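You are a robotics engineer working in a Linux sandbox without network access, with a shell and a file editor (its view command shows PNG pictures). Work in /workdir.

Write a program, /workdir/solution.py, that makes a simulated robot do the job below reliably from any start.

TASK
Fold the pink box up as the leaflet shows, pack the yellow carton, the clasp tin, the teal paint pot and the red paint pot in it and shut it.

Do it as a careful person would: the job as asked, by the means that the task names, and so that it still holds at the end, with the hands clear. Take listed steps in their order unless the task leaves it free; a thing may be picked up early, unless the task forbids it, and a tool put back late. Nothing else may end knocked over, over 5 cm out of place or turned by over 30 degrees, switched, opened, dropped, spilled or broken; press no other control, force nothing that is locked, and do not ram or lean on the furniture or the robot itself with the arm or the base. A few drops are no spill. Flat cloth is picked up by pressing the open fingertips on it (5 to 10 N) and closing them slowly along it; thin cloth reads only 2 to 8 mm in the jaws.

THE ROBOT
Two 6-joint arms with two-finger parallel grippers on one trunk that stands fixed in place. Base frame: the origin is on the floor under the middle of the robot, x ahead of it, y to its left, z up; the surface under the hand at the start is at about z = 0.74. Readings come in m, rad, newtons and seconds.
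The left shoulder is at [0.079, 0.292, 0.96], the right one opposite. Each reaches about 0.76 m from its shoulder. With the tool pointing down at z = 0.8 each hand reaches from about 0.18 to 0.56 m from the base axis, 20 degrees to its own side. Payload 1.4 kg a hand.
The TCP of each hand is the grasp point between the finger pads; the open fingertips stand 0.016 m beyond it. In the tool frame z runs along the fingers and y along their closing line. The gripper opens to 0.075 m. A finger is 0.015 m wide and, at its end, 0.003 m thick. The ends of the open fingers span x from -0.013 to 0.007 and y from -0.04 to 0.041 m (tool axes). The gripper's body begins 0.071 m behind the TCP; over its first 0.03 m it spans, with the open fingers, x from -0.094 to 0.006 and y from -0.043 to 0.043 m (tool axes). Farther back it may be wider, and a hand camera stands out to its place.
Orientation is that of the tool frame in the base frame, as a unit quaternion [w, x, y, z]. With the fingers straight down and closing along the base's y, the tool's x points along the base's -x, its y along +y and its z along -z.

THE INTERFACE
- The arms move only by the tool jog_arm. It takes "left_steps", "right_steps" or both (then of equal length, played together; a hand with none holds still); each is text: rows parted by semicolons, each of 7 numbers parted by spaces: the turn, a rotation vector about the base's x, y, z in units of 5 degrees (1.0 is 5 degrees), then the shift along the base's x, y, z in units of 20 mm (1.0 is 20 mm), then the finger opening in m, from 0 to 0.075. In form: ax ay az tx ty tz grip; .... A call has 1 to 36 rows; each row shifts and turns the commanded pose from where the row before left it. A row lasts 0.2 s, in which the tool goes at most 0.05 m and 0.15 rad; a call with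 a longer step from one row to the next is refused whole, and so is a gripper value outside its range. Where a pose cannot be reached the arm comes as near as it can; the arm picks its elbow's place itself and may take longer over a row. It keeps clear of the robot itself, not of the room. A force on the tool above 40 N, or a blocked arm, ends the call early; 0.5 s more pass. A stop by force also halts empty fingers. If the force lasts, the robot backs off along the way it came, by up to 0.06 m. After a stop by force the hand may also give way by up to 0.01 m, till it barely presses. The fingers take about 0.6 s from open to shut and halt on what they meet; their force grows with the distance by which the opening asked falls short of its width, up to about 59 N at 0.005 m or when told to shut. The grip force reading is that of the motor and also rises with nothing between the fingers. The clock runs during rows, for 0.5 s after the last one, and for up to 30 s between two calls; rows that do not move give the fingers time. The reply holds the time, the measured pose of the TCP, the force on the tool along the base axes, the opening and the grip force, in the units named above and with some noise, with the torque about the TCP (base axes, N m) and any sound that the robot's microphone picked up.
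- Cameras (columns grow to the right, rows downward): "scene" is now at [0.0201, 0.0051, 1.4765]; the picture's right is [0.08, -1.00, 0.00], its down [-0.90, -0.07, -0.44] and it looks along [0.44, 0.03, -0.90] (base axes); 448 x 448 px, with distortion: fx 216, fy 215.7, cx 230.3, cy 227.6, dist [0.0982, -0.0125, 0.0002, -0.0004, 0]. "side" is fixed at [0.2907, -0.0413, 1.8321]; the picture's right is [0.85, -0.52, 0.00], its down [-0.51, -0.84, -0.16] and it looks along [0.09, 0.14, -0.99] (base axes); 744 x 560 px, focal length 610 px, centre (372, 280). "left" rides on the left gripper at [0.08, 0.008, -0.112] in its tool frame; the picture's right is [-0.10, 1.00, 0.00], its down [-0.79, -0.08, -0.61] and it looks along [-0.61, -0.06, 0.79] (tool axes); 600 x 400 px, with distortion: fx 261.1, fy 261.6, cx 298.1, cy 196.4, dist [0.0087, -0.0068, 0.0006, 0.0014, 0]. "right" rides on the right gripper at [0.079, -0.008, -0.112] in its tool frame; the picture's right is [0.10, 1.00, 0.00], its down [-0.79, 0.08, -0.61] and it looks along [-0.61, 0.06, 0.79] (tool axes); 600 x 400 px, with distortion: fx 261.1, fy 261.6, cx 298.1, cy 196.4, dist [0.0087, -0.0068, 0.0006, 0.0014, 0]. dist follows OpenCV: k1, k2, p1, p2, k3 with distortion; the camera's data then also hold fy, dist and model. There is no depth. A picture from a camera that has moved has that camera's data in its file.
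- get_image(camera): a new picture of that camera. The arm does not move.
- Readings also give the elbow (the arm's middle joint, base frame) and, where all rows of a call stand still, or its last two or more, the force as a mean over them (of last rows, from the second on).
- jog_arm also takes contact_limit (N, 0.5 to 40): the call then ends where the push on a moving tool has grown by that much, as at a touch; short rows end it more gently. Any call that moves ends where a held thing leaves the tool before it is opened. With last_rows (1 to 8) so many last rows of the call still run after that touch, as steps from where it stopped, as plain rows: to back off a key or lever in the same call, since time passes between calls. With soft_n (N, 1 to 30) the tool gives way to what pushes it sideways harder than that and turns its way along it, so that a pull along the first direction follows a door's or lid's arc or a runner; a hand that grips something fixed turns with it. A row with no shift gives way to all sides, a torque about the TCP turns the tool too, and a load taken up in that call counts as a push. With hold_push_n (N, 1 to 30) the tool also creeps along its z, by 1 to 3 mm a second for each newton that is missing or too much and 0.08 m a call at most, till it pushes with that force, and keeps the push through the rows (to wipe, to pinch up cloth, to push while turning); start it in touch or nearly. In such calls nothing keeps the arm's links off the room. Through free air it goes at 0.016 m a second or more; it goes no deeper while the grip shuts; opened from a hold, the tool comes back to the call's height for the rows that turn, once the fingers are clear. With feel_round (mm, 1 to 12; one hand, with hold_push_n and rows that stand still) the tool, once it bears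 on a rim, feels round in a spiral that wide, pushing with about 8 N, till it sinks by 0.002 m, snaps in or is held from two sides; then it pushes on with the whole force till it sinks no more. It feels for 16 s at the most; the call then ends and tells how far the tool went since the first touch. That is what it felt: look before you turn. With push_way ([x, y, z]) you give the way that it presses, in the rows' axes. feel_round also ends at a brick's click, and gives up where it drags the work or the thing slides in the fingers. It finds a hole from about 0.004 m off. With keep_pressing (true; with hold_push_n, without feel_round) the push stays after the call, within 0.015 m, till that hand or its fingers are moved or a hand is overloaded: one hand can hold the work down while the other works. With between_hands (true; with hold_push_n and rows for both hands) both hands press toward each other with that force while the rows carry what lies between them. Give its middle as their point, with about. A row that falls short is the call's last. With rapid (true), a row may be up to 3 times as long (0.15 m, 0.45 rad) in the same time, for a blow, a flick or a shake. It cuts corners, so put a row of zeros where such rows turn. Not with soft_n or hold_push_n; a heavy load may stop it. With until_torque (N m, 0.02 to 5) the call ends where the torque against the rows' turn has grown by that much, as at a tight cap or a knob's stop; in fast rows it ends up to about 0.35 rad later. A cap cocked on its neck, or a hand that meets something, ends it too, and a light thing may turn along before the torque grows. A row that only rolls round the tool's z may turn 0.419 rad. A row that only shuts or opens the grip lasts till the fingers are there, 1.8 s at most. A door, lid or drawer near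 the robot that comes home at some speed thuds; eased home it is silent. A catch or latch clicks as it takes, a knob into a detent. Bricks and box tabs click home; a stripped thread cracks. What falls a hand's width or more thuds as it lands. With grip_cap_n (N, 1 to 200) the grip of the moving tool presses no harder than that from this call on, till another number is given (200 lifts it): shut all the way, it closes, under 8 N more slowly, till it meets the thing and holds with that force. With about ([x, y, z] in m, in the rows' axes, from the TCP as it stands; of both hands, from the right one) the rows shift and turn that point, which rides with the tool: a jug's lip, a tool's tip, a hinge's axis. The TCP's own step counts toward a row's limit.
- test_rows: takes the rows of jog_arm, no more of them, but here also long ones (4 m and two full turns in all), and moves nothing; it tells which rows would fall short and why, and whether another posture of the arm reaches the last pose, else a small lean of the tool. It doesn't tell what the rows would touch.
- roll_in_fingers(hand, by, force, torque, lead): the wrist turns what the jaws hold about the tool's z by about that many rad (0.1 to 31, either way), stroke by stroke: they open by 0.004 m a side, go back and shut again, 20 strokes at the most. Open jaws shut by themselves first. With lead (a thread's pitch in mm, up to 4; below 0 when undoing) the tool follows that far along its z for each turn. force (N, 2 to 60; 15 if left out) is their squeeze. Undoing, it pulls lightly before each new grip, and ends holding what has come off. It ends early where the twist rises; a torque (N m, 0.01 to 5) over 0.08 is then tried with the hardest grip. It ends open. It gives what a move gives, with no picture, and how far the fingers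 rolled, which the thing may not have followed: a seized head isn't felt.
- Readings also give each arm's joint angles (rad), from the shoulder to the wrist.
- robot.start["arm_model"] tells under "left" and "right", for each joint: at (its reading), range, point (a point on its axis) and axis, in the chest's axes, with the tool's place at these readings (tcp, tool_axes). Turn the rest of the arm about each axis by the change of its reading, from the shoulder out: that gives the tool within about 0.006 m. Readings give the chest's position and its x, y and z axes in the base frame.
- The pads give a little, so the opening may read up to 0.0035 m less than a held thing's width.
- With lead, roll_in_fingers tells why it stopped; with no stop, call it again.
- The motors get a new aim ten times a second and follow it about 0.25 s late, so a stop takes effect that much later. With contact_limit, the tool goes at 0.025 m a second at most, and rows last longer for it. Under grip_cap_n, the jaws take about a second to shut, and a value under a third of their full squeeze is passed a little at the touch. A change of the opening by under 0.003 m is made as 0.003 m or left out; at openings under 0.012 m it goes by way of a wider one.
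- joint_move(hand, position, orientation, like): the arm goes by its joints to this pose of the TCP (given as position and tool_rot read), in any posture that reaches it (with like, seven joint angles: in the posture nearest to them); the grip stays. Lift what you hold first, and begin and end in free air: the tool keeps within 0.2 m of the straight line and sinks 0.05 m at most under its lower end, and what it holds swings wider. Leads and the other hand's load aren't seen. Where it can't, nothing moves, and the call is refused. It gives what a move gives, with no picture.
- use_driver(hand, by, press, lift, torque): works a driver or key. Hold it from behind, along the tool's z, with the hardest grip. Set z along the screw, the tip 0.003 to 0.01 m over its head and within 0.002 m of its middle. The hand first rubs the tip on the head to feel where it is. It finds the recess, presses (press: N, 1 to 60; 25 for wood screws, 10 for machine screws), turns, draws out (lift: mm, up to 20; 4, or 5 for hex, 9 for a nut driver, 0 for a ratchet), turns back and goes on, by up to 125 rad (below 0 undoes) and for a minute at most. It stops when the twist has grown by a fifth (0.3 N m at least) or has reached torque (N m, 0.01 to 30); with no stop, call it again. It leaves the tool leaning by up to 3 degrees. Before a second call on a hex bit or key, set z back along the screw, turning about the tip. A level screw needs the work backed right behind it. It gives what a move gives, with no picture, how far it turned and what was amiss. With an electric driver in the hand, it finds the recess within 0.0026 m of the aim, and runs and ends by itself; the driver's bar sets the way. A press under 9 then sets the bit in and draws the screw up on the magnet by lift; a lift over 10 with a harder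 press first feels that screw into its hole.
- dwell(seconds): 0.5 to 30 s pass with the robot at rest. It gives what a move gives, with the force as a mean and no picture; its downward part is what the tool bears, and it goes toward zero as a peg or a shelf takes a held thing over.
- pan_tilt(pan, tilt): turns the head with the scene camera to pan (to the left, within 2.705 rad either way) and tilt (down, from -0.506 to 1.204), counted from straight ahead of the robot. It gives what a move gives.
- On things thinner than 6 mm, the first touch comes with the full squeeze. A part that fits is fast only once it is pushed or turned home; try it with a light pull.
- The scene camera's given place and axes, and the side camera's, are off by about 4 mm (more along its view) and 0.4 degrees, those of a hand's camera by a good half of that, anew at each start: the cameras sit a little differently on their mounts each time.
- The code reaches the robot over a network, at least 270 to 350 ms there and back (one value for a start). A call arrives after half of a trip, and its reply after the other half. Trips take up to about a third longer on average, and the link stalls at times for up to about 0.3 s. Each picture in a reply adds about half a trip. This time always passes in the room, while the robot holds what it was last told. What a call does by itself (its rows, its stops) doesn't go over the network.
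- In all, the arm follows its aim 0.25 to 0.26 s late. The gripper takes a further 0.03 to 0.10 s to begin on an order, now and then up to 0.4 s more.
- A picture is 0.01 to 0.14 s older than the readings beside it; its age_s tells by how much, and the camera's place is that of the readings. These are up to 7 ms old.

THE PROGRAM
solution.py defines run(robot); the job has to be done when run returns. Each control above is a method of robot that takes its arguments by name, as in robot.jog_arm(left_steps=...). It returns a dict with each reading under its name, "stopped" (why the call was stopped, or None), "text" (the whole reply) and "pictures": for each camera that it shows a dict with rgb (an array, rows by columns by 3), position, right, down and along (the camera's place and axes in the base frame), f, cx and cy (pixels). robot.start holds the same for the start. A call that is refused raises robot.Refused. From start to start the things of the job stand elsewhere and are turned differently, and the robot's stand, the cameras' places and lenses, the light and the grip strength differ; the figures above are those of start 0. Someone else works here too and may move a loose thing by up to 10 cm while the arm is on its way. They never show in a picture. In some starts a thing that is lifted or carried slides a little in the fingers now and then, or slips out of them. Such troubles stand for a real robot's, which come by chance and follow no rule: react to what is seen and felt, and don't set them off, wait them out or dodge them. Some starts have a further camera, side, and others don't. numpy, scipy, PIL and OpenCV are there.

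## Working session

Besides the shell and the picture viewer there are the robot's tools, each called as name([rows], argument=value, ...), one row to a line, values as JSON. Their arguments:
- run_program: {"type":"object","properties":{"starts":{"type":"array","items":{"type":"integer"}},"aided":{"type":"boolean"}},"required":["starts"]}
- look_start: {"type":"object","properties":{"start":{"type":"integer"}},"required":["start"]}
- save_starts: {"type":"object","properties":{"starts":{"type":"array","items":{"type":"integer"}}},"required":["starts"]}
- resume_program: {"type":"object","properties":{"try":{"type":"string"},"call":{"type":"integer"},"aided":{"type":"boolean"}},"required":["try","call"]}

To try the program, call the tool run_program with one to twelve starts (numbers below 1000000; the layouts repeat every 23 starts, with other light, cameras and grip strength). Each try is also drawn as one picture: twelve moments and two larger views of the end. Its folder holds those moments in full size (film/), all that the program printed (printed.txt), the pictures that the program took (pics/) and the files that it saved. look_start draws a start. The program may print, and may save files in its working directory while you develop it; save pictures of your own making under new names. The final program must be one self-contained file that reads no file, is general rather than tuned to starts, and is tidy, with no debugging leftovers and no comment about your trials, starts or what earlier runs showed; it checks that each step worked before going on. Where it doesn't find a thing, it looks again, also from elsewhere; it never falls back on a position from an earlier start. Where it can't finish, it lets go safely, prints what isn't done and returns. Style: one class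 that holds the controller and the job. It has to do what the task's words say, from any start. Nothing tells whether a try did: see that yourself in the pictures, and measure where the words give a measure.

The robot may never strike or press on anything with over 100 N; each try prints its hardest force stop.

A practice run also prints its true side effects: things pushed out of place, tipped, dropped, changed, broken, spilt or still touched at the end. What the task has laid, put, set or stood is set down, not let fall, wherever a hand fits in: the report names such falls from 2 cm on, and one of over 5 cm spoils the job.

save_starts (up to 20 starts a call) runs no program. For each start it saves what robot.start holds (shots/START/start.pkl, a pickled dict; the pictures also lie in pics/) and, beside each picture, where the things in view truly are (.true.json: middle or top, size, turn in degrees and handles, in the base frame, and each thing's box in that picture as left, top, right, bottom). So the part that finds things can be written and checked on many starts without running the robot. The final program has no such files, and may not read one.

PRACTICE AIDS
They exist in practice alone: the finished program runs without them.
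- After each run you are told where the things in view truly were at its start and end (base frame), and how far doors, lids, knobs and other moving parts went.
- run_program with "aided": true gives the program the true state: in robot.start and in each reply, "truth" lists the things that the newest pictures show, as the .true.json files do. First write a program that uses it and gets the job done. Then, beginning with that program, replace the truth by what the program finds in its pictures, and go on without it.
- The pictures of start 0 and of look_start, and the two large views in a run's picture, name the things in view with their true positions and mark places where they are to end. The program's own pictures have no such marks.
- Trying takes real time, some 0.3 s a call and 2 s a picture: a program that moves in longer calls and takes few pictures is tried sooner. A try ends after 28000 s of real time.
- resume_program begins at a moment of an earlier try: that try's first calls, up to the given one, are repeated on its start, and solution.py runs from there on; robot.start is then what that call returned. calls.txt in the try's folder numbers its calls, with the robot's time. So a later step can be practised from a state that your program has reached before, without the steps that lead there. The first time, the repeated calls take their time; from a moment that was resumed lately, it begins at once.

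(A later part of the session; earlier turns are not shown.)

```bash
cd /workdir; cat src/20_see.py
```

```text
    # ------------------------------------------------------------------ cameras

    @staticmethod
    def read_place(picture):
        """Place and axes of a camera as its picture tells them."""
        view = np.column_stack([picture[key] for key in ("right", "down", "along")])
        return 1e3 * np.array(picture["position"]) - ORIGIN, Rotation.from_matrix(view).as_matrix()

    def camera_pose(self, hand, q, skew=None):
        """True place and axes of a hand's camera at these readings."""
        skew = self.skew[hand] if skew is None else skew
        tcp, axes = self.true_pose(hand, q, skew)
        eye, view = self.mount[hand]
        return tcp + axes @ (eye + skew[9:12]), axes @ turn(skew[12:]) @ view

    def shoot(self, camera):
        """A new picture, with the camera's place `eye` and its axes `view` in the world frame."""
        picture = dict(self.robot.get_image(camera=camera)["pictures"][camera])
        eye, view = self.read_place(picture)
        if camera in SIDE:
            axes = view @ self.mount[camera][1].T
            picture["q"] = self.inverse(camera, eye - axes @ self.mount[camera][0], axes)
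            eye, view = self.camera_pose(camera, picture["q"])
        picture.update(eye=eye, view=view, smooth=cv2.GaussianBlur(picture["rgb"].astype(np.float32), (0, 0), 0.7))
        return picture

    @staticmethod
    def project(picture, points):
        """Pixels of world points; those behind the camera or far to its side land outside the picture."""
        seen = (points - picture["eye"]) @ picture["view"]
        x, y = np.moveaxis(seen[..., :2] / np.maximum(seen[..., 2:], 1.0), -1, 0)
        k1, k2, p1, p2, _ = picture.get("dist", np.zeros(5))
        square = np.minimum(x * x + y * y, 3.0)
        gain = 1 + k1 * square + k2 * square ** 2
        x, y = x * gain + 2 * p1 * x * y + p2 * (square + 2 * x * x), y * gain + 2 * p2 * x * y + p1 * (square + 2 * y * y)
        pixels = np.stack([picture["f"] * x + picture["cx"], picture.get("fy", picture["f"]) * y + picture["cy"]], -1)
        return np.where(seen[..., 2:] > 20, pixels, -1e4).clip(-1e4, 1e4)

    @staticmethod
    def sample(picture, pixels):
        """Colours at a grid of pixels; black outside the picture."""
        return cv2.remap(picture["smooth"], pixels.astype(np.float32), None, cv2.INTER_LINEAR)

    def plan_view(self, picture, low, high, step, z=0.0):
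        """A grid of points between two corners at height z, and the picture's colours at them."""
        x, y = np.meshgrid(np.arange(low[0], high[0], step), np.arange(low[1], high[1], step), indexing="ij")
        points = np.stack([x, y, np.full(x.shape, z)], -1)
        return points, self.sample(picture, self.project(picture, points))

    # ------------------------------------------------------------------ the model of the box

    @staticmethod
    def frames(place, folds):
        """For each panel, the turn and shift that take its points from the flat blank into the world."""
        frames = {None: (about(EZ, place[2]), flat(place, CARD / 2))}
        for name, panel in PANELS.items():
            axes, shift = frames[panel.parent]
            if folds.get(name):
                bend, crease = about((panel.out[1], -panel.out[0], 0), folds[name]), flat(panel.crease)
                axes, shift = axes @ bend, shift + axes @ (crease - bend @ crease)
            frames[name] = axes, shift
        return tuple(np.array([frames[name][k] for name in PANELS]) for k in (0, 1))

    def spot(self, u, v, z=0.0):
        """World point of a point in the box's frame."""
        return flat(self.place) + self.way(u, v, z)

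    def way(self, u, v, z=0.0):
        """World direction of a direction in the box's frame."""
        return about(EZ, self.place[2]) @ (u, v, z)

    @staticmethod
    def sides(corners):
        """Start, run and outward normal of each side of a convex polygon."""
        corners = np.array(corners, float)
        runs = np.roll(corners, -1, 0) - corners
        normals = unit(runs[:, ::-1] * (1, -1))
        return corners, runs, normals * np.sign(((corners - corners.mean(0)) * normals).sum(1))[:, None]

    def first_hit(self, frames, eye, rays):
        """For each ray from the eye, the first panel that it meets (-1: none) and how far off that is."""
        hit, depth = np.full(len(rays), -1), np.full(len(rays), np.inf)
        for index, (panel, axes, shift) in enumerate(zip(PANELS.values(), *frames)):
            start, runs = (eye - shift) @ axes, rays @ axes
            reach = -start[2] / np.where(np.abs(runs[:, 2]) < 1e-6, 1e-6, runs[:, 2])
            corners, _, normals = self.sides(panel.corners)
            inside = ((start + reach[:, None] * runs)[:, :2] @ normals.T <= (corners * normals).sum(1)).all(1)
            nearer = inside & (reach > 0) & (reach < depth)
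            hit[nearer], depth[nearer] = index, reach[nearer]
        return hit, depth

    def borders(self):
        """Points round the panels: their panel, place, run and way out in it, and whether the card is cut there."""
        found = []
        for index, panel in enumerate(PANELS.values()):
            for corner, run, normal in zip(*self.sides(panel.corners)):
                length = np.linalg.norm(run)
                found += [(index, *(corner + run * at / length), 0, *run / length, 0, *normal, 0)
                          for at in np.linspace(3, length - 3, int(length / 5)) if length > 12]
        owner, local, runs, outs = np.split(np.array(found), (1, 4, 7), axis=1)
        blank = self.frames(np.zeros(3), {})
        cut = self.first_hit(blank, 1e6 * EZ, unit(local + 0.5 * outs - 1e6 * EZ))[0] < 0
        return owner[:, 0].astype(int), local, runs, outs, cut

    def edges(self, picture, frames):
        """The box's edges that show in a picture.

        Gives points on them as panel and place in it, their pixels, the normals in the picture, and
        whether the pink ends there, at the room or at a white cut face, or only changes its shade.
        """
        owner, local, runs, outs, cut = (np.repeat(part, 2, axis=0) for part in self.rims)
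        local[:, 2] = np.resize((CARD / 2, -CARD / 2), len(local))
        faces, runs, outs = (np.einsum("nij,nj->ni", frames[0][owner], part) for part in (unit(local * EZ), runs, outs))
        points = self.carried(frames, owner, local)
        rays = points - picture["eye"]
        depth = np.linalg.norm(rays, axis=1)
        white = cut & ((rays * outs).sum(1) < -0.25 * depth)
        beyond = unit(np.cross(runs, rays))
        beyond *= np.sign((beyond * np.where(white[:, None], -faces, outs)).sum(1))[:, None]
        within, front = self.first_hit(frames, picture["eye"], unit(rays - 2 * beyond))
        behind, far = self.first_hit(frames, picture["eye"], unit(rays + 3.5 * beyond))
        bent = np.abs((frames[0][behind][:, :, 2] * faces).sum(1)) < 0.8
        outline = (((beyond * faces).sum(1) > 0) & ((beyond * outs).sum(1) > 0.12)
                   & ((behind < 0) | (far > depth + 14) & (behind != owner) & (bent | (points[:, 2] > 9))))
        pixels = self.project(picture, points)
        keep = ((within >= 0) & (front > depth - 6) & (far > depth - 6)
                & np.where(white, (behind < 0) | (points[:, 2] > 9), outline)
                & (pixels > 6).all(1) & (pixels < np.array(picture["rgb"].shape[1::-1]) - 7).all(1))
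        along = unit(self.project(picture, points + runs) - pixels)
        normals = along[:, ::-1] * (1, -1)
        normals *= np.sign(((self.project(picture, points + beyond) - pixels) * normals).sum(1))[:, None]
        return owner[keep], local[keep], pixels[keep], normals[keep], (white | (behind < 0))[keep]

    @staticmethod
    def carried(frames, owner, local):
        return np.einsum("nij,nj->ni", frames[0][owner], local) + frames[1][owner]

    def contrast(self, picture, pixels, normals, lone, reach):
        """Offsets across each edge and how much the picture looks like that edge there (1: clearly)."""
        offsets = np.arange(-reach - 2.5, reach + 2.6, 0.5)
        colours = self.sample(picture, pixels[:, None] + normals[:, None] * offsets[:, None]) + 8
        logs = np.log(colours)
        step = logs[:, 3:-7] - logs[:, 7:-3]
        outline = (1.25 * step[..., 0] - step[..., 1]) / 0.08
        shade = np.abs(step.mean(-1)) / 0.05
        light = colours[..., 0] > 0.3 * np.percentile(picture["smooth"][::8, ::8, 0], 90)
        open_view = light[:, :-10] & light[:, 10:]
        return offsets[5:-5], np.where(lone[:, None], outline, shade) * open_view, open_view.mean(1) > 0.5

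    def fit(self, picture, camera=(0, 0), place=(0, 0), folds=None, reaches=(12, 8, 5, 3, 3)):
        """Fits the model to the edges in a picture.

        `camera` and `place` give the spread of their shift and turn, `folds` that of each crease
        that may have moved. Gives the picture with its camera moved, the box's place, its folds,
        the information on the change of all these, and the number of edge points that agree.
        """
        folds = folds or {}
        spread = np.r_[np.repeat(camera, 3), place[0], place[0], place[1], list(folds.values())]
        free = np.flatnonzero(spread)

        def state(x):
            change = np.zeros(len(spread))
            change[free] = x * spread[free]
            bent = {name: self.folds[name] + by for name, by in zip(folds, change[9:])}
            return (dict(picture, eye=picture["eye"] + change[:3], view=turn(change[3:6]) @ picture["view"]),
                    self.place + change[6:9], {**self.folds, **bent})

        x, information, agree = np.zeros(len(free)), np.eye(len(free)), 0
        for reach in reaches:
            moved, *box = state(x)
            owner, local, pixels, normals, lone = self.edges(moved, self.frames(*box))
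            if len(owner) < 12:
                break
            offsets, strength, _ = self.contrast(picture, pixels, normals, lone, reach)
            strength = np.sqrt(strength.clip(0))
            best = (strength * (1 - 0.4 * (offsets / reach) ** 2))[:, 1:-1].argmax(1) + 1
            before, peak, after = (strength[np.arange(len(best)), best + k] for k in (-1, 0, 1))
            off = offsets[best] + (0.25 * (after - before) / np.maximum(2 * peak - before - after, 1e-3)).clip(-.5, .5)
            slopes = np.zeros((len(owner), len(free)))
            for k, nudge in enumerate(0.01 * np.eye(len(free))):
                moved, *box = state(x + nudge)
                shifted = self.project(moved, self.carried(self.frames(*box), owner, local))
                slopes[:, k] = ((shifted - pixels) * normals).sum(1) / 0.01
            step, scale = np.zeros(len(free)), reach / 4
            for _ in range(6):
                weight = (peak > 0.8) * np.where(lone, 0.5, 0.2) / (scale ** 2 + (off - slopes @ step) ** 2)
                information = (slopes.T * weight) @ slopes + np.eye(len(free))
                step = np.linalg.solve(information, (slopes.T * weight) @ off - x)
            x = x + step
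            agree = int(((peak > 0.8) & (np.abs(off - slopes @ step) < 1)).sum())
        return *state(x), information / np.outer(spread[free], spread[free]), agree

    def support(self, picture, folds):
        """How many more of the model's edge points show in a picture than fail to, and the share that do."""
        _, _, pixels, normals, lone = self.edges(picture, self.frames(self.place, folds))
        if not len(pixels):
            return 0.0, 0.0
        _, strength, in_view = self.contrast(picture, pixels, normals, lone, 2)
        shown = strength.max(1).clip(0, 1.5)[in_view & lone] / 1.5
        return (shown - 0.4).sum(), shown.sum() / max(len(shown), 40)

    def measure(self, picture, names):
        """Updates the box's place and the named folds from a picture; tells whether the model fits it."""
        for reaches in (20, 12, 8, 5, 3), (5, 3):
            self.place = self.fit(picture, place=(8, 3), reaches=reaches)[1]
            for name in names:
                self.folds[name] = max(range(-4, 125, 4), key=lambda angle: (
                    self.support(picture, {**self.folds, name: angle})[0] - abs(angle - self.folds[name]) / 100))
        _, self.place, self.folds, _, _ = self.fit(picture, place=(4, 2), folds=dict.fromkeys(names, 4), reaches=(4, 3))
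        self.share = self.support(picture, self.folds)[1]
        return self.share > 0.55

    def viewpoint(self, hand, point):
        """An aim from which the hand's camera sees a point of the table from above, clear of the fingers."""
        for pitch in range(-10, 41, 5):
            axes = self.stance(hand, EY, pitch=pitch)
            eye = flat(point, 270) - EX * 270 * np.tan(np.radians(pitch + 19))
            aim = Aim(eye - axes @ self.mount[hand][0], axes, 0.0, np.zeros(3))
            if self.slack(hand, aim) > 0.1:
                break
        return aim._replace(tcp=np.maximum(aim.tcp, (250, -np.inf, 130)))

    def look(self, hand, u, v, *names, parked=True):
        """Looks at the box from over one of its points, and updates its place and the named folds."""
        if self.aim[OTHER[hand]].force.any():
            self.let_go(OTHER[hand], rise=90)
        if parked:
            self.park(OTHER[hand])
        for _ in range(2):
            place, folds = self.place.copy(), dict(self.folds)
            self.travel({hand: self.viewpoint(hand, self.spot(u, v))}, over=125)
            if self.measure(self.shoot(hand), names):
                return
            self.place, self.folds = place, folds
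            self.find_box(self.overview())
        raise Stuck("the box does not look as it should")

    # ------------------------------------------------------------------ finding the blank

    def overview(self, pan=0.0):
        """A picture from the head with both arms out of its way."""
        self.park(*SIDE)
        self.swing_aside()
        self.reading = self.robot.pan_tilt(pan=pan, tilt=1.0)
        picture = self.shoot("scene")
        self.park(*SIDE)
        return picture

    def panels(self, place, folds):
        """The corners of each panel in the world."""
        return [np.array([flat(corner) for corner in panel.corners]) @ axes.T + shift
                for panel, axes, shift in zip(PANELS.values(), *self.frames(place, folds))]

    @staticmethod
    def paint(shape, outlines):
        """A mask with these outlines (rows, columns) filled."""
        mask = np.zeros(shape, np.uint8)
        for outline in outlines:
            cv2.fillPoly(mask, [np.round(outline[:, 1::-1]).astype(np.int32)], 1)
        return mask

    def find_box(self, picture):
        """Finds the box, folded as far as it is, in a picture from the head."""
        step, eye = 5.0, picture["eye"]
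        points, colours = self.plan_view(picture, (-80, -650), (1050, 650), step)
        pink = np.log(colours + 8) @ (1.3, -1.6, 0.6)
        middle = pink[(np.abs(points[..., :2] - (480, 0)) < (180, 330)).all(-1)]
        pink = ((pink - np.percentile(middle, 30)) / np.ptp(np.percentile(middle, (30, 88)))).clip(0, 1)
        best, guess = -np.inf, flat(self.place)
        for yaw in range(0, 360, 3):
            shadows = [eye + (corners - eye) * eye[2] / (eye[2] - corners[:, 2:])
                       for corners in self.panels((*guess[:2], yaw), self.folds)]
            shape = self.paint((129, 129), [(shadow - guess) / step + 64 for shadow in shadows]).astype(np.float32)
            shape = 2 * shape - cv2.dilate(shape, np.ones((11, 11)))
            score = cv2.matchTemplate(pink.astype(np.float32), shape, cv2.TM_CCORR) / (shape > 0).sum()
            if score.max() > best:
                row, column = np.unravel_index(score.argmax(), score.shape)
                best, self.place = score.max(), np.array([*points[row + 64, column + 64, :2], wrap(yaw)])
        self.place = self.fit(picture, camera=(3, 0.002), place=(10, 4), reaches=(5, 3, 2))[1]
        return best > 0.5

    def survey_poses(self, hand, count=8):
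        """Poses that differ well from each other and in which the hand's camera sees the blank."""
        side, picture = SIDE[hand], self.robot.start["pictures"][hand]
        corners = np.concatenate(self.panels(self.place, self.folds))
        poses = []
        for x, y, z, lean, pitch, roll in itertools.product(
                (310, 390, 470, 550), (-70, 20, 110), (100, 150), (-10, 15, 40), (0, 25), (-40, 0, 90)):
            axes = about(EX, -side * lean) @ about(EY, -pitch) @ about(EZ, -side * roll) @ self.stance(hand, EY)
            aim = Aim(np.array([x, side * y, z], float), axes, 0.0, np.zeros(3))
            q, wrist = self.joints(hand, aim), aim.tcp - axes @ WRIST_TO_TCP
            eye, view = self.camera_pose(hand, q)
            pixels = self.project(dict(picture, eye=eye, view=view), corners)
            if (self.slack(hand, aim) > 0.2 and min(eye[0], wrist[0] - 40) > 200 and eye[2] > 120
                    and max(abs(eye[1]), abs(wrist[1])) < 240
                    and ((pixels > 0) & (pixels < (600, 280))).all(1).mean() > 0.45):
                poses.append((q, aim))
        chosen = [self.joints(hand, self.aim[hand])]
        picked = []
        for _ in range(min(count, len(poses))):
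            picked.append(max(poses, key=lambda pose: min(np.linalg.norm(pose[0] - q) for q in chosen)))
            chosen.append(picked[-1][0])
        order = min(itertools.permutations(range(len(picked))),
                    key=lambda tour: np.abs(np.diff([chosen[k + 1] for k in (-1, *tour, -1)], axis=0)).max(1).sum())
        return [picked[k][1] for k in order]

    def calibrate(self):
        """Learns where each hand and its camera truly are from pictures of the flat blank."""
        sights, first = [], self.place.copy()
        for hand in SIDE:
            for aim in self.survey_poses(hand):
                self.travel({hand: aim}, over=100)
                picture = self.shoot(hand)
                seen, _, _, information, agree = self.fit(picture, camera=(15, 0.06), reaches=(36, 30, 20, 12, 8, 5, 3, 3))
                if agree > 50:
                    lever = np.eye(6)
                    lever[:3, 3:] = np.cross(np.eye(3), seen["eye"] - self.true_pose(hand)[0]).T
                    doubt = np.linalg.inv(information) + lever @ np.diag([0.8] * 3 + [0.003] * 3) ** 2 @ lever.T
                    sights.append((hand, picture["q"], self.place.copy(), seen["eye"], seen["view"],
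                                   np.linalg.inv(np.linalg.cholesky(doubt))))
                    self.adjust(sights, first)
            self.park(hand)
        return all(sum(sight[0] == hand for sight in sights) >= 4 for hand in SIDE)

    def adjust(self, sights, first):
        """The arms' errors and the blank's place that explain all sights of it best."""
        def misfit(x):
            skews, place = dict(zip(SIDE, x[:30].reshape(2, 15) * ARM_SPREAD)), first + x[30:] * (6, 6, 1)
            errors = [x]
            for hand, q, assumed, eye, view, weight in sights:
                swing = about(EZ, place[2] - assumed[2])
                own_eye, own_view = self.camera_pose(hand, q, skews[hand])
                errors.append(weight @ np.r_[flat(place) + swing @ (eye - flat(assumed)) - own_eye,
                                             turn_of(swing @ view @ own_view.T)])
            return np.concatenate(errors)

        start = np.r_[self.skew["left"] / ARM_SPREAD, self.skew["right"] / ARM_SPREAD, (self.place - first) / (6, 6, 1)]
        result = least_squares(misfit, start, loss="soft_l1", f_scale=2, max_nfev=12)
        self.place = first + result.x[30:] * (6, 6, 1)
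        for hand, skew in zip(SIDE, result.x[:30].reshape(2, 15) * ARM_SPREAD):
            q = self.joints(hand, self.aim[hand])
            self.skew[hand] = skew
            self.aim[hand] = Aim(*self.true_pose(hand, q), *self.aim[hand][2:])
```

```bash
cd /workdir; cat src/30_fold.py
```

```text
    # ------------------------------------------------------------------ working on the card

    def press(self, spots, force, others=None):
        """Sets each hand's shut fingertips on its point, with its tool axes, and bears down.

        Hands in `others` go to their aims meanwhile.
        """
        goals = {hand: self.tip_at(point + 10 * EZ, axes) for hand, (point, axes) in spots.items()}
        self.travel({**goals, **(others or {})})
        self.settle(*goals, *(others or {}), within=1.5)
        self.move({hand: [self.tip_at(point, axes), self.tip_at(point, axes), self.tip_at(point, axes, force=-force * EZ)]
                   for hand, (point, axes) in spots.items()}, speed=40)

    def let_go(self, *hands, rise=60.0):
        self.move({hand: [self.shifted(hand, 0 * EZ), self.shifted(hand, 8 * EZ), self.shifted(hand, rise * EZ)]
                   for hand in hands})

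    def release(self, hand, grip):
        """Opens the fingers and rises from what they held."""
        self.go(hand, self.shifted(hand, 0 * EZ))
        self.go(hand, self.shifted(hand, 0 * EZ, grip=grip), grip_cap_n=200)
        self.go(hand, self.shifted(hand, 70 * EZ))

    def pitch_for(self, point):
        """How far forward a hand has to point to work at a place."""
        return float(np.clip((point[0] - 440) / 4, 0, 35))

    @staticmethod
    def pivot(place):
        """The middle of the flat blank."""
        return flat(place) + about(EZ, place[2]) @ EY * PIVOT

    def on_stroke(self, start, end, part):
        """The blank's place part of the way from one place to another."""
        yaw = start[2] + part * wrap(end[2] - start[2])
        return flat((1 - part) * self.pivot(start) + part * self.pivot(end) - self.pivot((0, 0, yaw)), yaw)

    def next_stroke(self, place):
        """Where one stroke takes the blank: first to its station, and only there round."""
        goal = self.stations()[0]
        swing = wrap(goal[2] - place[2])
        most = 15 if np.linalg.norm(self.pivot(goal) - self.pivot(place)) > 30 else 48
        yaw = place[2] + np.clip(swing, -most, most)
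        return flat(self.pivot(goal) - self.pivot((0, 0, yaw)), yaw)

    def slide(self, goal):
        """One stroke that draws the flat blank to a place, with a fingertip of each hand on it.

        The fingertips stand as far apart as they can, or they would slip instead of turning it.
        """
        parts = np.linspace(0, 1, 11)
        places = [self.on_stroke(self.place, goal, part) for part in parts]
        tracks = [np.array([flat(place, CARD) + about(EZ, place[2]) @ flat(hold) for place in places]) for hold in HOLDS]

        def stance(hand, track):
            return self.stance(hand, EY, 12 * SIDE[hand], 10 + self.pitch_for(track.max(0)))

        def usable(hand, track):
            aims = [self.tip_at(point, stance(hand, track)) for point in track[::5]]
            return track[:, 0].min() > 325 and all(
                self.slack(hand, aim) > 0.15 and self.clearance(aim) > 4 for aim in aims)

        def drawing(hand, track):
            heading = unit(np.gradient(track, axis=0))
            return [self.tip_at(point, stance(hand, track), force=12 * (0.55 * way - EZ)) for point, way in zip(track, heading)]

        pairs = itertools.product(*([track for track in tracks if usable(hand, track)] for hand in SIDE))
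        pairs = [pair for pair in pairs if (pair[0] - pair[1])[:, 1].min() > 100]
        if not pairs:
            raise Stuck("the hands cannot reach the blank")
        pair = dict(zip(SIDE, max(pairs, key=lambda pair: (
            min(np.linalg.norm(pair[0][0] - pair[1][0]), 300) - np.max(pair, initial=500) / 3))))
        self.press({hand: (track[0], stance(hand, track)) for hand, track in pair.items()}, 12)
        self.move({hand: drawing(hand, track) for hand, track in pair.items()}, speed=60)
        self.let_go(*SIDE)
        self.place = goal

    def lay_blank(self):
        """Brings the flat blank to its station, with the lid away from the robot."""
        for _ in range(10):
            off = self.place - self.stations()[0]
            if -6 < off[0] < 18 and abs(off[1]) < 16 and abs(wrap(off[2])) < 6:
                return
            self.slide(self.next_stroke(self.place))
            self.look("right", 0, 20)
        raise Stuck("the blank could not be laid straight")

    def crease(self, name):
        """Middle of the crease of a panel whose parent lies flat, and the way out from it."""
        panel = PANELS[name]
        return self.spot(*panel.crease, CARD / 2), self.way(*panel.out)

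    def on_arc(self, name, radius, angle):
        """The point of a panel's underside at a distance from its crease, and the way it folds there."""
        middle, out = self.crease(name)
        cos, sin = polar(angle)
        normal = EZ * cos - out * sin
        return middle + radius * (out * cos + EZ * sin) - CARD / 2 * normal, normal

    def start_side(self, hand, raised):
        """Starts a side's crease: one hand holds the side down, the other lifts the card by its far edge.

        An edge that lies flat is held by friction alone, so it is first lifted just a little. After
        that it stays off the table (it is `raised`), and the finger gets under it.
        """
        middle, out = self.crease(hand + " side")
        lifter, span = OTHER[hand], 218.5

        def lifting(angle, back=0.0, push=0.0, down=0.0, tilt=4.0):
            cos, sin = polar(angle)
            along = EZ * sin - out * cos
            return self.tip_at(middle + (span + back) * along - 0.5 * EZ, self.stance(lifter, -out, tilt),
                               75, -out, -push * along - down * EZ)

        def carrying(angle):
            under = np.interp(angle, (5, 45), (0, 14)) + np.interp(angle, (0, 10), (2, 11 if raised else 4))
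            return lifting(angle, -under, np.interp(angle, (5, 25), (5, 2)), tilt=np.interp(angle, (0, 15), (12, 30)))

        ready = lifting(0, 6)._replace(tcp=lifting(0, 6).tcp + 8 * EZ)
        self.press({hand: (middle + 13 * out + CARD / 2 * EZ, self.stance(hand, out, 15))}, 28, {lifter: ready})
        for _ in range(0 if raised else 4):
            self.go(lifter, lifting(0, 6), lifting(0, 6, 0, 8), lifting(0, 2, 4, 8), lifting(0, 0, 8, 8),
                    lifting(0, 0, 11.5, 8), lifting(0, 0, 10.5, 4),
                    *(lifting(angle, 0, 10.5) for angle in (0.5, 1, 3, 7, 12, 17, 22)), speed=28)
            held = np.linalg.norm(self.tip(lifter, -out) - middle) > span - 15
            self.go(lifter, *(lifting(angle, 0, 7) for angle in (16, 10, 6, 3) if held),
                    lifting(3 if held else 20, 12), ready, speed=100)
            if held:
                break
        self.go(lifter, lifting(0, 6, tilt=10), lifting(0, 6, 0, 5, 10), lifting(0, 2, 4, 5, 10), lifting(0, 0, 7, 4, 10),
                *map(carrying, (1, 3, 6, 10, 15)), speed=50)
        self.go(lifter, *map(carrying, np.linspace(20, 50, 7)), speed=80)
        self.go(lifter, *map(carrying, np.linspace(45, 14, 6)), speed=150)
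        self.move({hand: [self.shifted(hand, 0 * EZ), self.shifted(hand, 30 * EZ)],
                   lifter: [*(lifting(angle, -5, 1, tilt=30) for angle in (10, 6, 3)), lifting(2, 14, tilt=30)]}, speed=100)

    def hold_floor(self, hand, force):
        """Holds the box down by its floor, off its middle on the hand's own side."""
        side = SIDE[hand]
        self.press({hand: (self.spot(-32 * side, 0, CARD), self.stance(hand, self.way(-side, 0), 18))}, force)

    def raise_side(self, hand):
        """Folds a started side well past upright with a finger from underneath, so that it springs back to it."""
        name, goal = hand + " side", 151
        (middle, out), rest = self.crease(name), self.folds[name]

        def pushing(radius, angle, push=4.5):
            point, normal = self.on_arc(name, radius, angle)
            return self.tip_at(flat(point, max(point[2], 3)), self.stance(hand, out, 42), 30, out, push * normal)

        self.park(hand)
        self.hold_floor(OTHER[hand], 20)
        if rest < 30:
            start = pushing(55.5, 0, 0)
            self.travel({hand: start._replace(tcp=start.tcp + 5 * EZ)})
            self.settle(hand, within=1.5)
            self.go(hand, start, pushing(36.5, 0, 0)._replace(force=-2 * out - EZ), speed=30)
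            self.go(hand, *(pushing(35.5, angle, 3.2) for angle in range(10, 71, 10)), speed=40)
            self.go(hand, pushing(37.5, 45, 0), pushing(43.5, 20, 0), pushing(49.5, 10, 0), speed=60)
            rest = 30
        else:
            self.travel({hand: pushing(55.5, max(rest - 50, 10), 0)})
        self.go(hand, pushing(29.5, max(rest - 40, 10), 0),
                *(pushing(29.5, angle) for angle in np.arange(goal, rest - 5, -12)[::-1]), speed=40)
        offset = self.tip(hand, out) - middle
        if np.degrees(np.arctan2(offset[2], offset @ out)) < goal - 5:
            self.settle(hand)
        self.go(hand, *(pushing(33.5, angle, 0) for angle in np.arange(goal - 15, 69, -15)), speed=60)
        self.let_go(*SIDE)
        self.folds[name] = 81

    def fold_sides(self):
        sides = [hand + " side" for hand in SIDE]
        for attempt in range(4):
            for hand in SIDE:
                if self.folds[hand + " side"] < 8:
                    self.start_side(hand, raised=self.folds[OTHER[hand] + " side"] >= 8)
                    self.folds[hand + " side"] = 15
            self.let_go(*SIDE)
            self.look("right", 0, 0, *sides)
            if min(self.folds[name] for name in sides) >= 8:
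                break
        else:
            raise Stuck("the side walls could not be lifted off the table")
        self.repeat("the side walls", {hand + " side": (72, partial(self.raise_side, hand)) for hand in SIDE})

    def repeat(self, what, steps, v=0.0):
        """Does the step for each panel, and again for those that are then seen short of their least angle."""
        for _ in range(4):
            short = [name for name, (least, _) in steps.items() if self.folds[name] < least]
            if not short:
                return
            for name in short:
                steps[name][1]()
            self.look("right", 0, v, *steps)
        if any(self.folds[name] < least for name, (least, _) in steps.items()):
            raise Stuck(f"{what} would not stay folded")

    def fold_ear(self, hand, end):
        """Sweeps an ear round with one finger and pinches it against its side wall.

        The fingertip starts low and far out on the ear, or the side wall would lean in and jam it.
        """
        side, holder = SIDE[hand], OTHER[hand]
        inward = self.way(side, 0)

        def finger(a, b, tilt, pitch, roll, grip, push=(0, 0), z=24):
            axes = about(EZ, side * roll) @ self.stance(hand, -inward, tilt, pitch)
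            point = self.spot(side * (a - 86.5), (68.2 + b) * (1 if end == "back" else -1), z)
            return self.tip_at(point, axes, grip, inward, self.way(side * push[0], push[1]))

        if end == "front":
            sweep = [finger(-28, 52, 25, 0, 0, 0), finger(-8, 52, 25, 0, 10, 0), finger(16, 48, 25, 0, 40, 0, (1, 0)),
                     finger(36, 34, 20, 3, 45, 20, (0.5, 1)), finger(44, 14, 5, 10, 15, 64, (0, 1.5), 26),
                     finger(36, -6, 0, 10, 0, 58, (-0.5, 1.5), 26), finger(26, -14, 0, 10, 0, 36, (-1, 1))]
            pinch = finger(17, -16, 0, 10, 0, 21)
        else:
            sweep = [finger(-28, 42, 30, 0, 0, 0), finger(-6, 42, 30, 0, 0, 0), finger(16, 40, 30, 0, 0, 0, (1, 0)),
                     finger(32, 26, 25, 0, 0, 20, (0.5, -1)), finger(37, 4, 8, 0, 0, 60, (0, -1.5)),
                     finger(32, -16, 0, 0, 0, 54, (-0.5, -1.5)), finger(26, -25, 0, 0, 0, 36, (-1, -1))]
            pinch = finger(17, -27, 0, 0, 0, 21)
        if not self.aim[holder].force.any():
            self.park(hand)
            self.hold_floor(holder, 15)
        self.travel({hand: sweep[0]}, over=85)
        self.settle(hand, within=1.5)
        for aim in sweep[1:]:
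            self.go(hand, aim, speed=60)
        self.go(hand, pinch, pinch, pinch, speed=30)
        back = [aim._replace(force=np.zeros(3)) for aim in sweep[:3:-1]]
        self.go(hand, *back, back[-1]._replace(tcp=back[-1].tcp + 45 * EZ), speed=80)
        self.folds[f"{hand} {end} ear"] = 80

    def fold_ears(self):
        self.repeat("the ears", {f"{hand} {end} ear": (66, partial(self.fold_ear, hand, end))
                                 for hand in ("right", "left") for end in ("front", "back")})

    def grasp_side(self, hand, pitch=0.0):
        """Takes the side wall on the hand's own side between the fingers."""
        side = SIDE[hand]
        self.park(OTHER[hand])
        for _ in range(3):
            aim = self.tip_at(self.spot(-86.5 * side, 20, 14), self.stance(hand, self.way(side, 0), 0, pitch), 44)
            self.travel({hand: aim})
            self.settle(hand, within=1.5)
            self.go(hand, aim._replace(grip=0), grip_cap_n=30)
            if np.linalg.norm(self.true_pose(hand)[0] - aim.tcp) < 8:
                return
            self.release(hand, 44)
            self.look(hand, 0, 0)
        raise Stuck("the side wall could not be taken")

    def carry(self, hand, goal):
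        """Draws the box that the hand holds over the table to another place."""
        aim, change = self.shifted(hand, 0 * EZ), goal - self.place
        change[2] = wrap(change[2])
        aims = []
        for part in np.linspace(0.1, 1, 10):
            swing = about(EZ, part * change[2])
            aims.append(aim._replace(tcp=flat(self.place + part * change) + swing @ (aim.tcp - flat(self.place)),
                                     axes=swing @ aim.axes))
        self.go(hand, *aims, speed=80)
        self.settle(hand, within=1.5)
        self.place = self.place + change

    def at_front(self, hand, v, z, tilt, grip=0.0, force=(0, 0)):
        """The aim of the hand that works the front wall, by its finger on the lid's side."""
        back = self.way(0, 1)
        upright = np.column_stack([self.way(-SIDE[hand], 0), SIDE[hand] * back, -EZ])
        axes = about(self.way(1, 0), tilt) @ about(back, -15 * SIDE[hand]) @ upright
        point = self.spot(-SIDE[hand] * np.interp(v, (-150, -60), (22, 38)), v, z)
        return self.tip_at(point, axes, grip, back, self.way(0, *force))

    def roll_front(self, hand):
        """Raises the front wall and rolls the inner wall over the ears.

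        The other hand holds a side wall. It lifts the box first, so that a finger gets under the edge.
        """
        holder = OTHER[hand]
        hold, finger = self.shifted(holder, 0 * EZ), partial(self.at_front, hand)

        def raising(angle):
            cos, sin = polar(angle)
            radius = np.interp(angle, (5, 25, 80), (92, 84, 79))
            return finger(-74 - radius * cos, 1 + radius * sin, np.interp(angle, (5, 40), (30, 38)),
                          np.interp(angle, (40, 80), (0, 34)), (2.5, 1.5 * cos))

        self.travel({hand: finger(-179, 12, 30)})
        self.settle(hand, within=1.5)
        self.go(holder, hold._replace(tcp=hold.tcp + 55 * EZ), speed=60)
        self.go(hand, finger(-176, 8, 30), finger(-165, 8, 30, 0, (2, 0)), speed=30)
        self.move({hand: [raising(angle) for angle in np.linspace(7, 22, 9)],
                   holder: [hold._replace(tcp=hold.tcp + rise * EZ) for rise in np.linspace(48, 0, 8)]
                   + [hold._replace(force=-15 * EZ)]}, speed=60)
        for angle in 35, 50, 65, 80, 92:
            self.go(hand, raising(angle), speed=60)
        for step in [(-54, 81, 38, 38, (4, -2)), (-38, 70, 38, 44, (4, -4)), (-32, 52, 33, 50, (4, -6)),
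                     (-35, 32, 20, 41, (4, -9)), (-42, 16, 6, 30, (4, -10)), (-43, 6, 0, 28, (3, -6)),
                     (-43, 6, 0, 28, (3, 0))]:
            self.insist(hand, finger(*step), speed=50)

    def insist(self, hand, aim, **options):
        """Goes to an aim, a second time if card that springs in the fingers ended the move."""
        return self.go(hand, aim, **options) or self.go(hand, aim, **options)

    def latch(self, hand):
        """Squeezes the double wall, then eases the grip and slides down it, which draws the tabs in."""
        finger, self.clicks = partial(self.at_front, hand), 0
        for squeeze in 7, 10, 5:
            for aim in finger(-50, 10, 0, 20, (2, 0)), finger(-60, 15, 0):
                self.insist(hand, aim, speed=40, grip_cap_n=200)
            self.go(hand, finger(-60, 15, 0), grip_cap_n=squeeze)
            self.go(hand, finger(-60, 11, 0, 0, (0, -1.7 * squeeze)), speed=10)
            if self.clicks >= 2:
                break
        self.go(hand, finger(-60, 12, 0), finger(-38, 12, 0, 56), grip_cap_n=200)
        self.let_go(hand, rise=90)

    def fold_front(self):
        """Makes the double front wall; the left hand still holds the tray afterwards."""
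        self.grasp_side("left")
        self.carry("left", self.stations()[1])
        self.folds["left side"] = 90
        self.look("right", 20, -40, parked=False)
        self.roll_front("right")
        self.latch("right")
        self.folds.update(TRAY)
        if self.clicks < 2:
            raise Stuck("the tabs of the inner wall did not snap in")

    def tip_tray(self, hand, angle):
        """Tips the held tray over its back edge, so that the table starts the back wall's crease."""
        hold, edge = self.shifted(hand, 0 * EZ), self.spot(0, 71.5)

        def tipped(by):
            swing = about(self.way(1, 0), -by)
            return hold._replace(tcp=edge + swing @ (hold.tcp - edge), axes=swing @ hold.axes, force=-by / 12 * EZ)

        self.go(hand, hold, grip_cap_n=200)
        self.go(hand, *map(tipped, np.linspace(0, angle, 7)), tipped(angle), speed=40)
        self.go(hand, *map(tipped, np.linspace(angle, 0, 7)), speed=60)
        self.folds["back wall"] = 14

    def on_panel(self, name, u, v, folds):
        """A point in the middle of a panel's card and its inward normal, when the box is folded this far."""
        axes, shift = (part[list(PANELS).index(name)] for part in self.frames(self.place, {**self.folds, **folds}))
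        return shift + axes @ (u, v, 0), axes[:, 2]

    def fold_lid_part(self, hand, name, goal, stand):
        """Folds a wing or the flap: a finger goes under the hovering lid, which the other hand then holds down."""
        holder, (middle, out) = OTHER[hand], self.crease(name)
        axes, hover = self.stance(hand, out, 42, self.pitch_for(middle)), self.folds["back wall"]
        holding = self.stance(holder, -out, 20, 10 + self.pitch_for(middle))

        def pushing(angle, push=0.0, radius=27.0):
            point, normal = self.on_arc(name, radius, angle)
            return self.tip_at(flat(point, max(point[2], 3)), axes, np.interp(angle, (20, 70), (70, 26)), out, push * normal)

        def pressing(wall, force=0.0):
            point, normal = self.on_panel("lid", *stand, {"back wall": wall, "lid": 0})
            return self.tip_at(point + CARD / 2 * normal, holding, force=-force * EZ)

        self.park(*SIDE)
        self.travel({hand: pushing(0, radius=66), holder: pressing(hover + 10)})
        self.settle(hand, holder, within=1.5)
        self.go(hand, pushing(0, radius=29), speed=80)
        self.go(holder, *map(pressing, np.linspace(hover, 0, 4)), pressing(0, 22), speed=40)
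        for angles in (15, 30, 45), (60, 75, 90):
            self.go(hand, *(pushing(angle, 5.5) for angle in angles), speed=25)
            self.settle(hand, within=4)
        self.go(hand, *(pushing(angle, 2 + angle / 25) for angle in range(105, goal + 1, 15)), speed=40)
        if goal == 180:
            self.go(hand, *[pushing(goal, 18)] * 12)
        self.go(hand, *(pushing(angle, radius=30) for angle in np.arange(goal - 15, goal / 2 - 25, -15)), speed=60)
        self.go(holder, pressing(0), pressing(hover / 2), pressing(hover + 5), speed=80)
        self.let_go(*SIDE)
        self.folds[name] = goal / 2

    def fold_lid(self):
        """Starts the back wall, folds the wings upright and the flap half way, where it stays springy."""
        self.park("right")
        self.tip_tray("left", 48)
        self.carry("left", self.stations()[2])
        self.release("left", 44)
        self.look("right", 0, 40, "back wall")
        self.repeat("the wings", {hand + " wing": (82, partial(self.fold_lid_part, hand, hand + " wing", 180,
                                                               (-12 * SIDE[hand], 185))) for hand in ("right", "left")}, 110)
        self.grasp_side("left", 20)
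        self.carry("left", self.stations()[3])
        self.release("left", 44)
        self.look("right", 0, 100, "back wall")
        self.repeat("the flap", {"flap": (35, partial(self.fold_lid_part, "right", "flap", 105, (0, 185)))}, 190)

    def swing_lid(self, hand):
        """Swings the lid over while the other hand steadies the tray, till the jaws straddle its back corner."""
        holder, back = OTHER[hand], self.way(0, 1)

        def pushing(wall, lid, along, force=1.5, lean=42.0, grip=0.0):
            point, normal = self.on_panel("lid", 0, 116.6 + along, {"back wall": wall, "lid": lid})
            point = point - (CARD / 2 + 1) * normal
            return self.tip_at(flat(point, max(point[2], 5)), self.stance(hand, back, lean, 12), grip, -back, force * normal)

        self.park(*SIDE)
        self.press({holder: (self.spot(0, -66, 48), self.stance(holder, -back, 55, 10))}, 10, {hand: pushing(0, 0, 175, 0)})
        self.go(hand, pushing(0, 0, 128, 0), pushing(22, 3, 126), pushing(36, 7, 124), pushing(55, 11, 122),
                pushing(72, 11, 120), pushing(90, 11, 118), pushing(90, 30, 112), pushing(90, 45, 100, 2, 35),
                pushing(90, 56, 84, 2, 25), pushing(90, 63, 66, 3, 18), speed=80)
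        self.go(hand, pushing(90, 63, 66, 3, 18, 75), pushing(90, 64, 64, 3, 30, 75), self.straddling(hand, 25), speed=60)
        self.settle(hand, within=2)
        self.go(holder, self.shifted(holder, 0 * EZ), self.shifted(holder, self.way(0, -34, 14)),
                self.shifted(holder, self.way(0, -50, 40)), speed=60)

    def straddling(self, hand, gape, push=0.0, down=3.0):
        """The aim with one finger high on the back wall and the other on the lid, which gapes by this angle."""
        back = self.way(0, 1)
        return self.tip_at(self.spot(0, 72, 32), self.stance(hand, back, 12 + 0.95 * gape, 12), 75, back, -push * back - down * EZ)

    def tuck_flap(self, hand):
        """Bends the springy flap in behind the front wall, while the other hand backs the box and holds the lid."""
        backer, back, rest = OTHER[hand], self.way(0, 1), self.folds["flap"]
        axes = self.stance(hand, -back, 48, 10)

        def guiding(gape, angle):
            point, normal = self.on_panel("flap", 0, 272, {"back wall": 90, "lid": 90 - gape, "flap": angle})
            push = np.clip(0.17 * (angle - rest), 0, 8)
            return self.tip_at(point - (CARD / 2 - 0.27 * push) * normal, axes, 30, -back, push * normal)

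        def both(*steps, speed):
            aims = [guiding(*step) for step in steps]
            self.move({hand: aims, backer: [self.straddling(backer, min(25, gape + 2), 0.6 * aim.force @ back)
                                            for (gape, _), aim in zip(steps, aims)]}, speed=speed)

        ready = guiding(33, rest)
        self.go(hand, ready._replace(tcp=ready.tcp - 35 * back), ready, speed=80)
        self.settle(hand, within=1.5)
        both((27, rest + 2), (24, 64), (23, 78), speed=40)
        both((22, 95), (21, 111), speed=40)
        self.settle(hand, backer, within=2)
        both((17, 111), (14, 107), (11.5, 102), speed=25)
        self.settle(hand, within=2.5)
        self.move({backer: [self.straddling(backer, 8, 3, 8), self.straddling(backer, 3, 0, 8)],
                   hand: [self.shifted(hand, self.way(0, -10, 2)), self.shifted(hand, self.way(0, -35, 14))]}, speed=20)
        self.press({hand: (self.spot(0, -45, 47.6), self.stance(hand, -back, 30, 10))}, 8)
        self.go(backer, self.shifted(backer, self.way(0, 8, 4)), self.shifted(backer, self.way(0, 20, 60)))
        self.let_go(hand)
        self.folds.update({"back wall": 88, "lid": 92, "flap": 87})
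```

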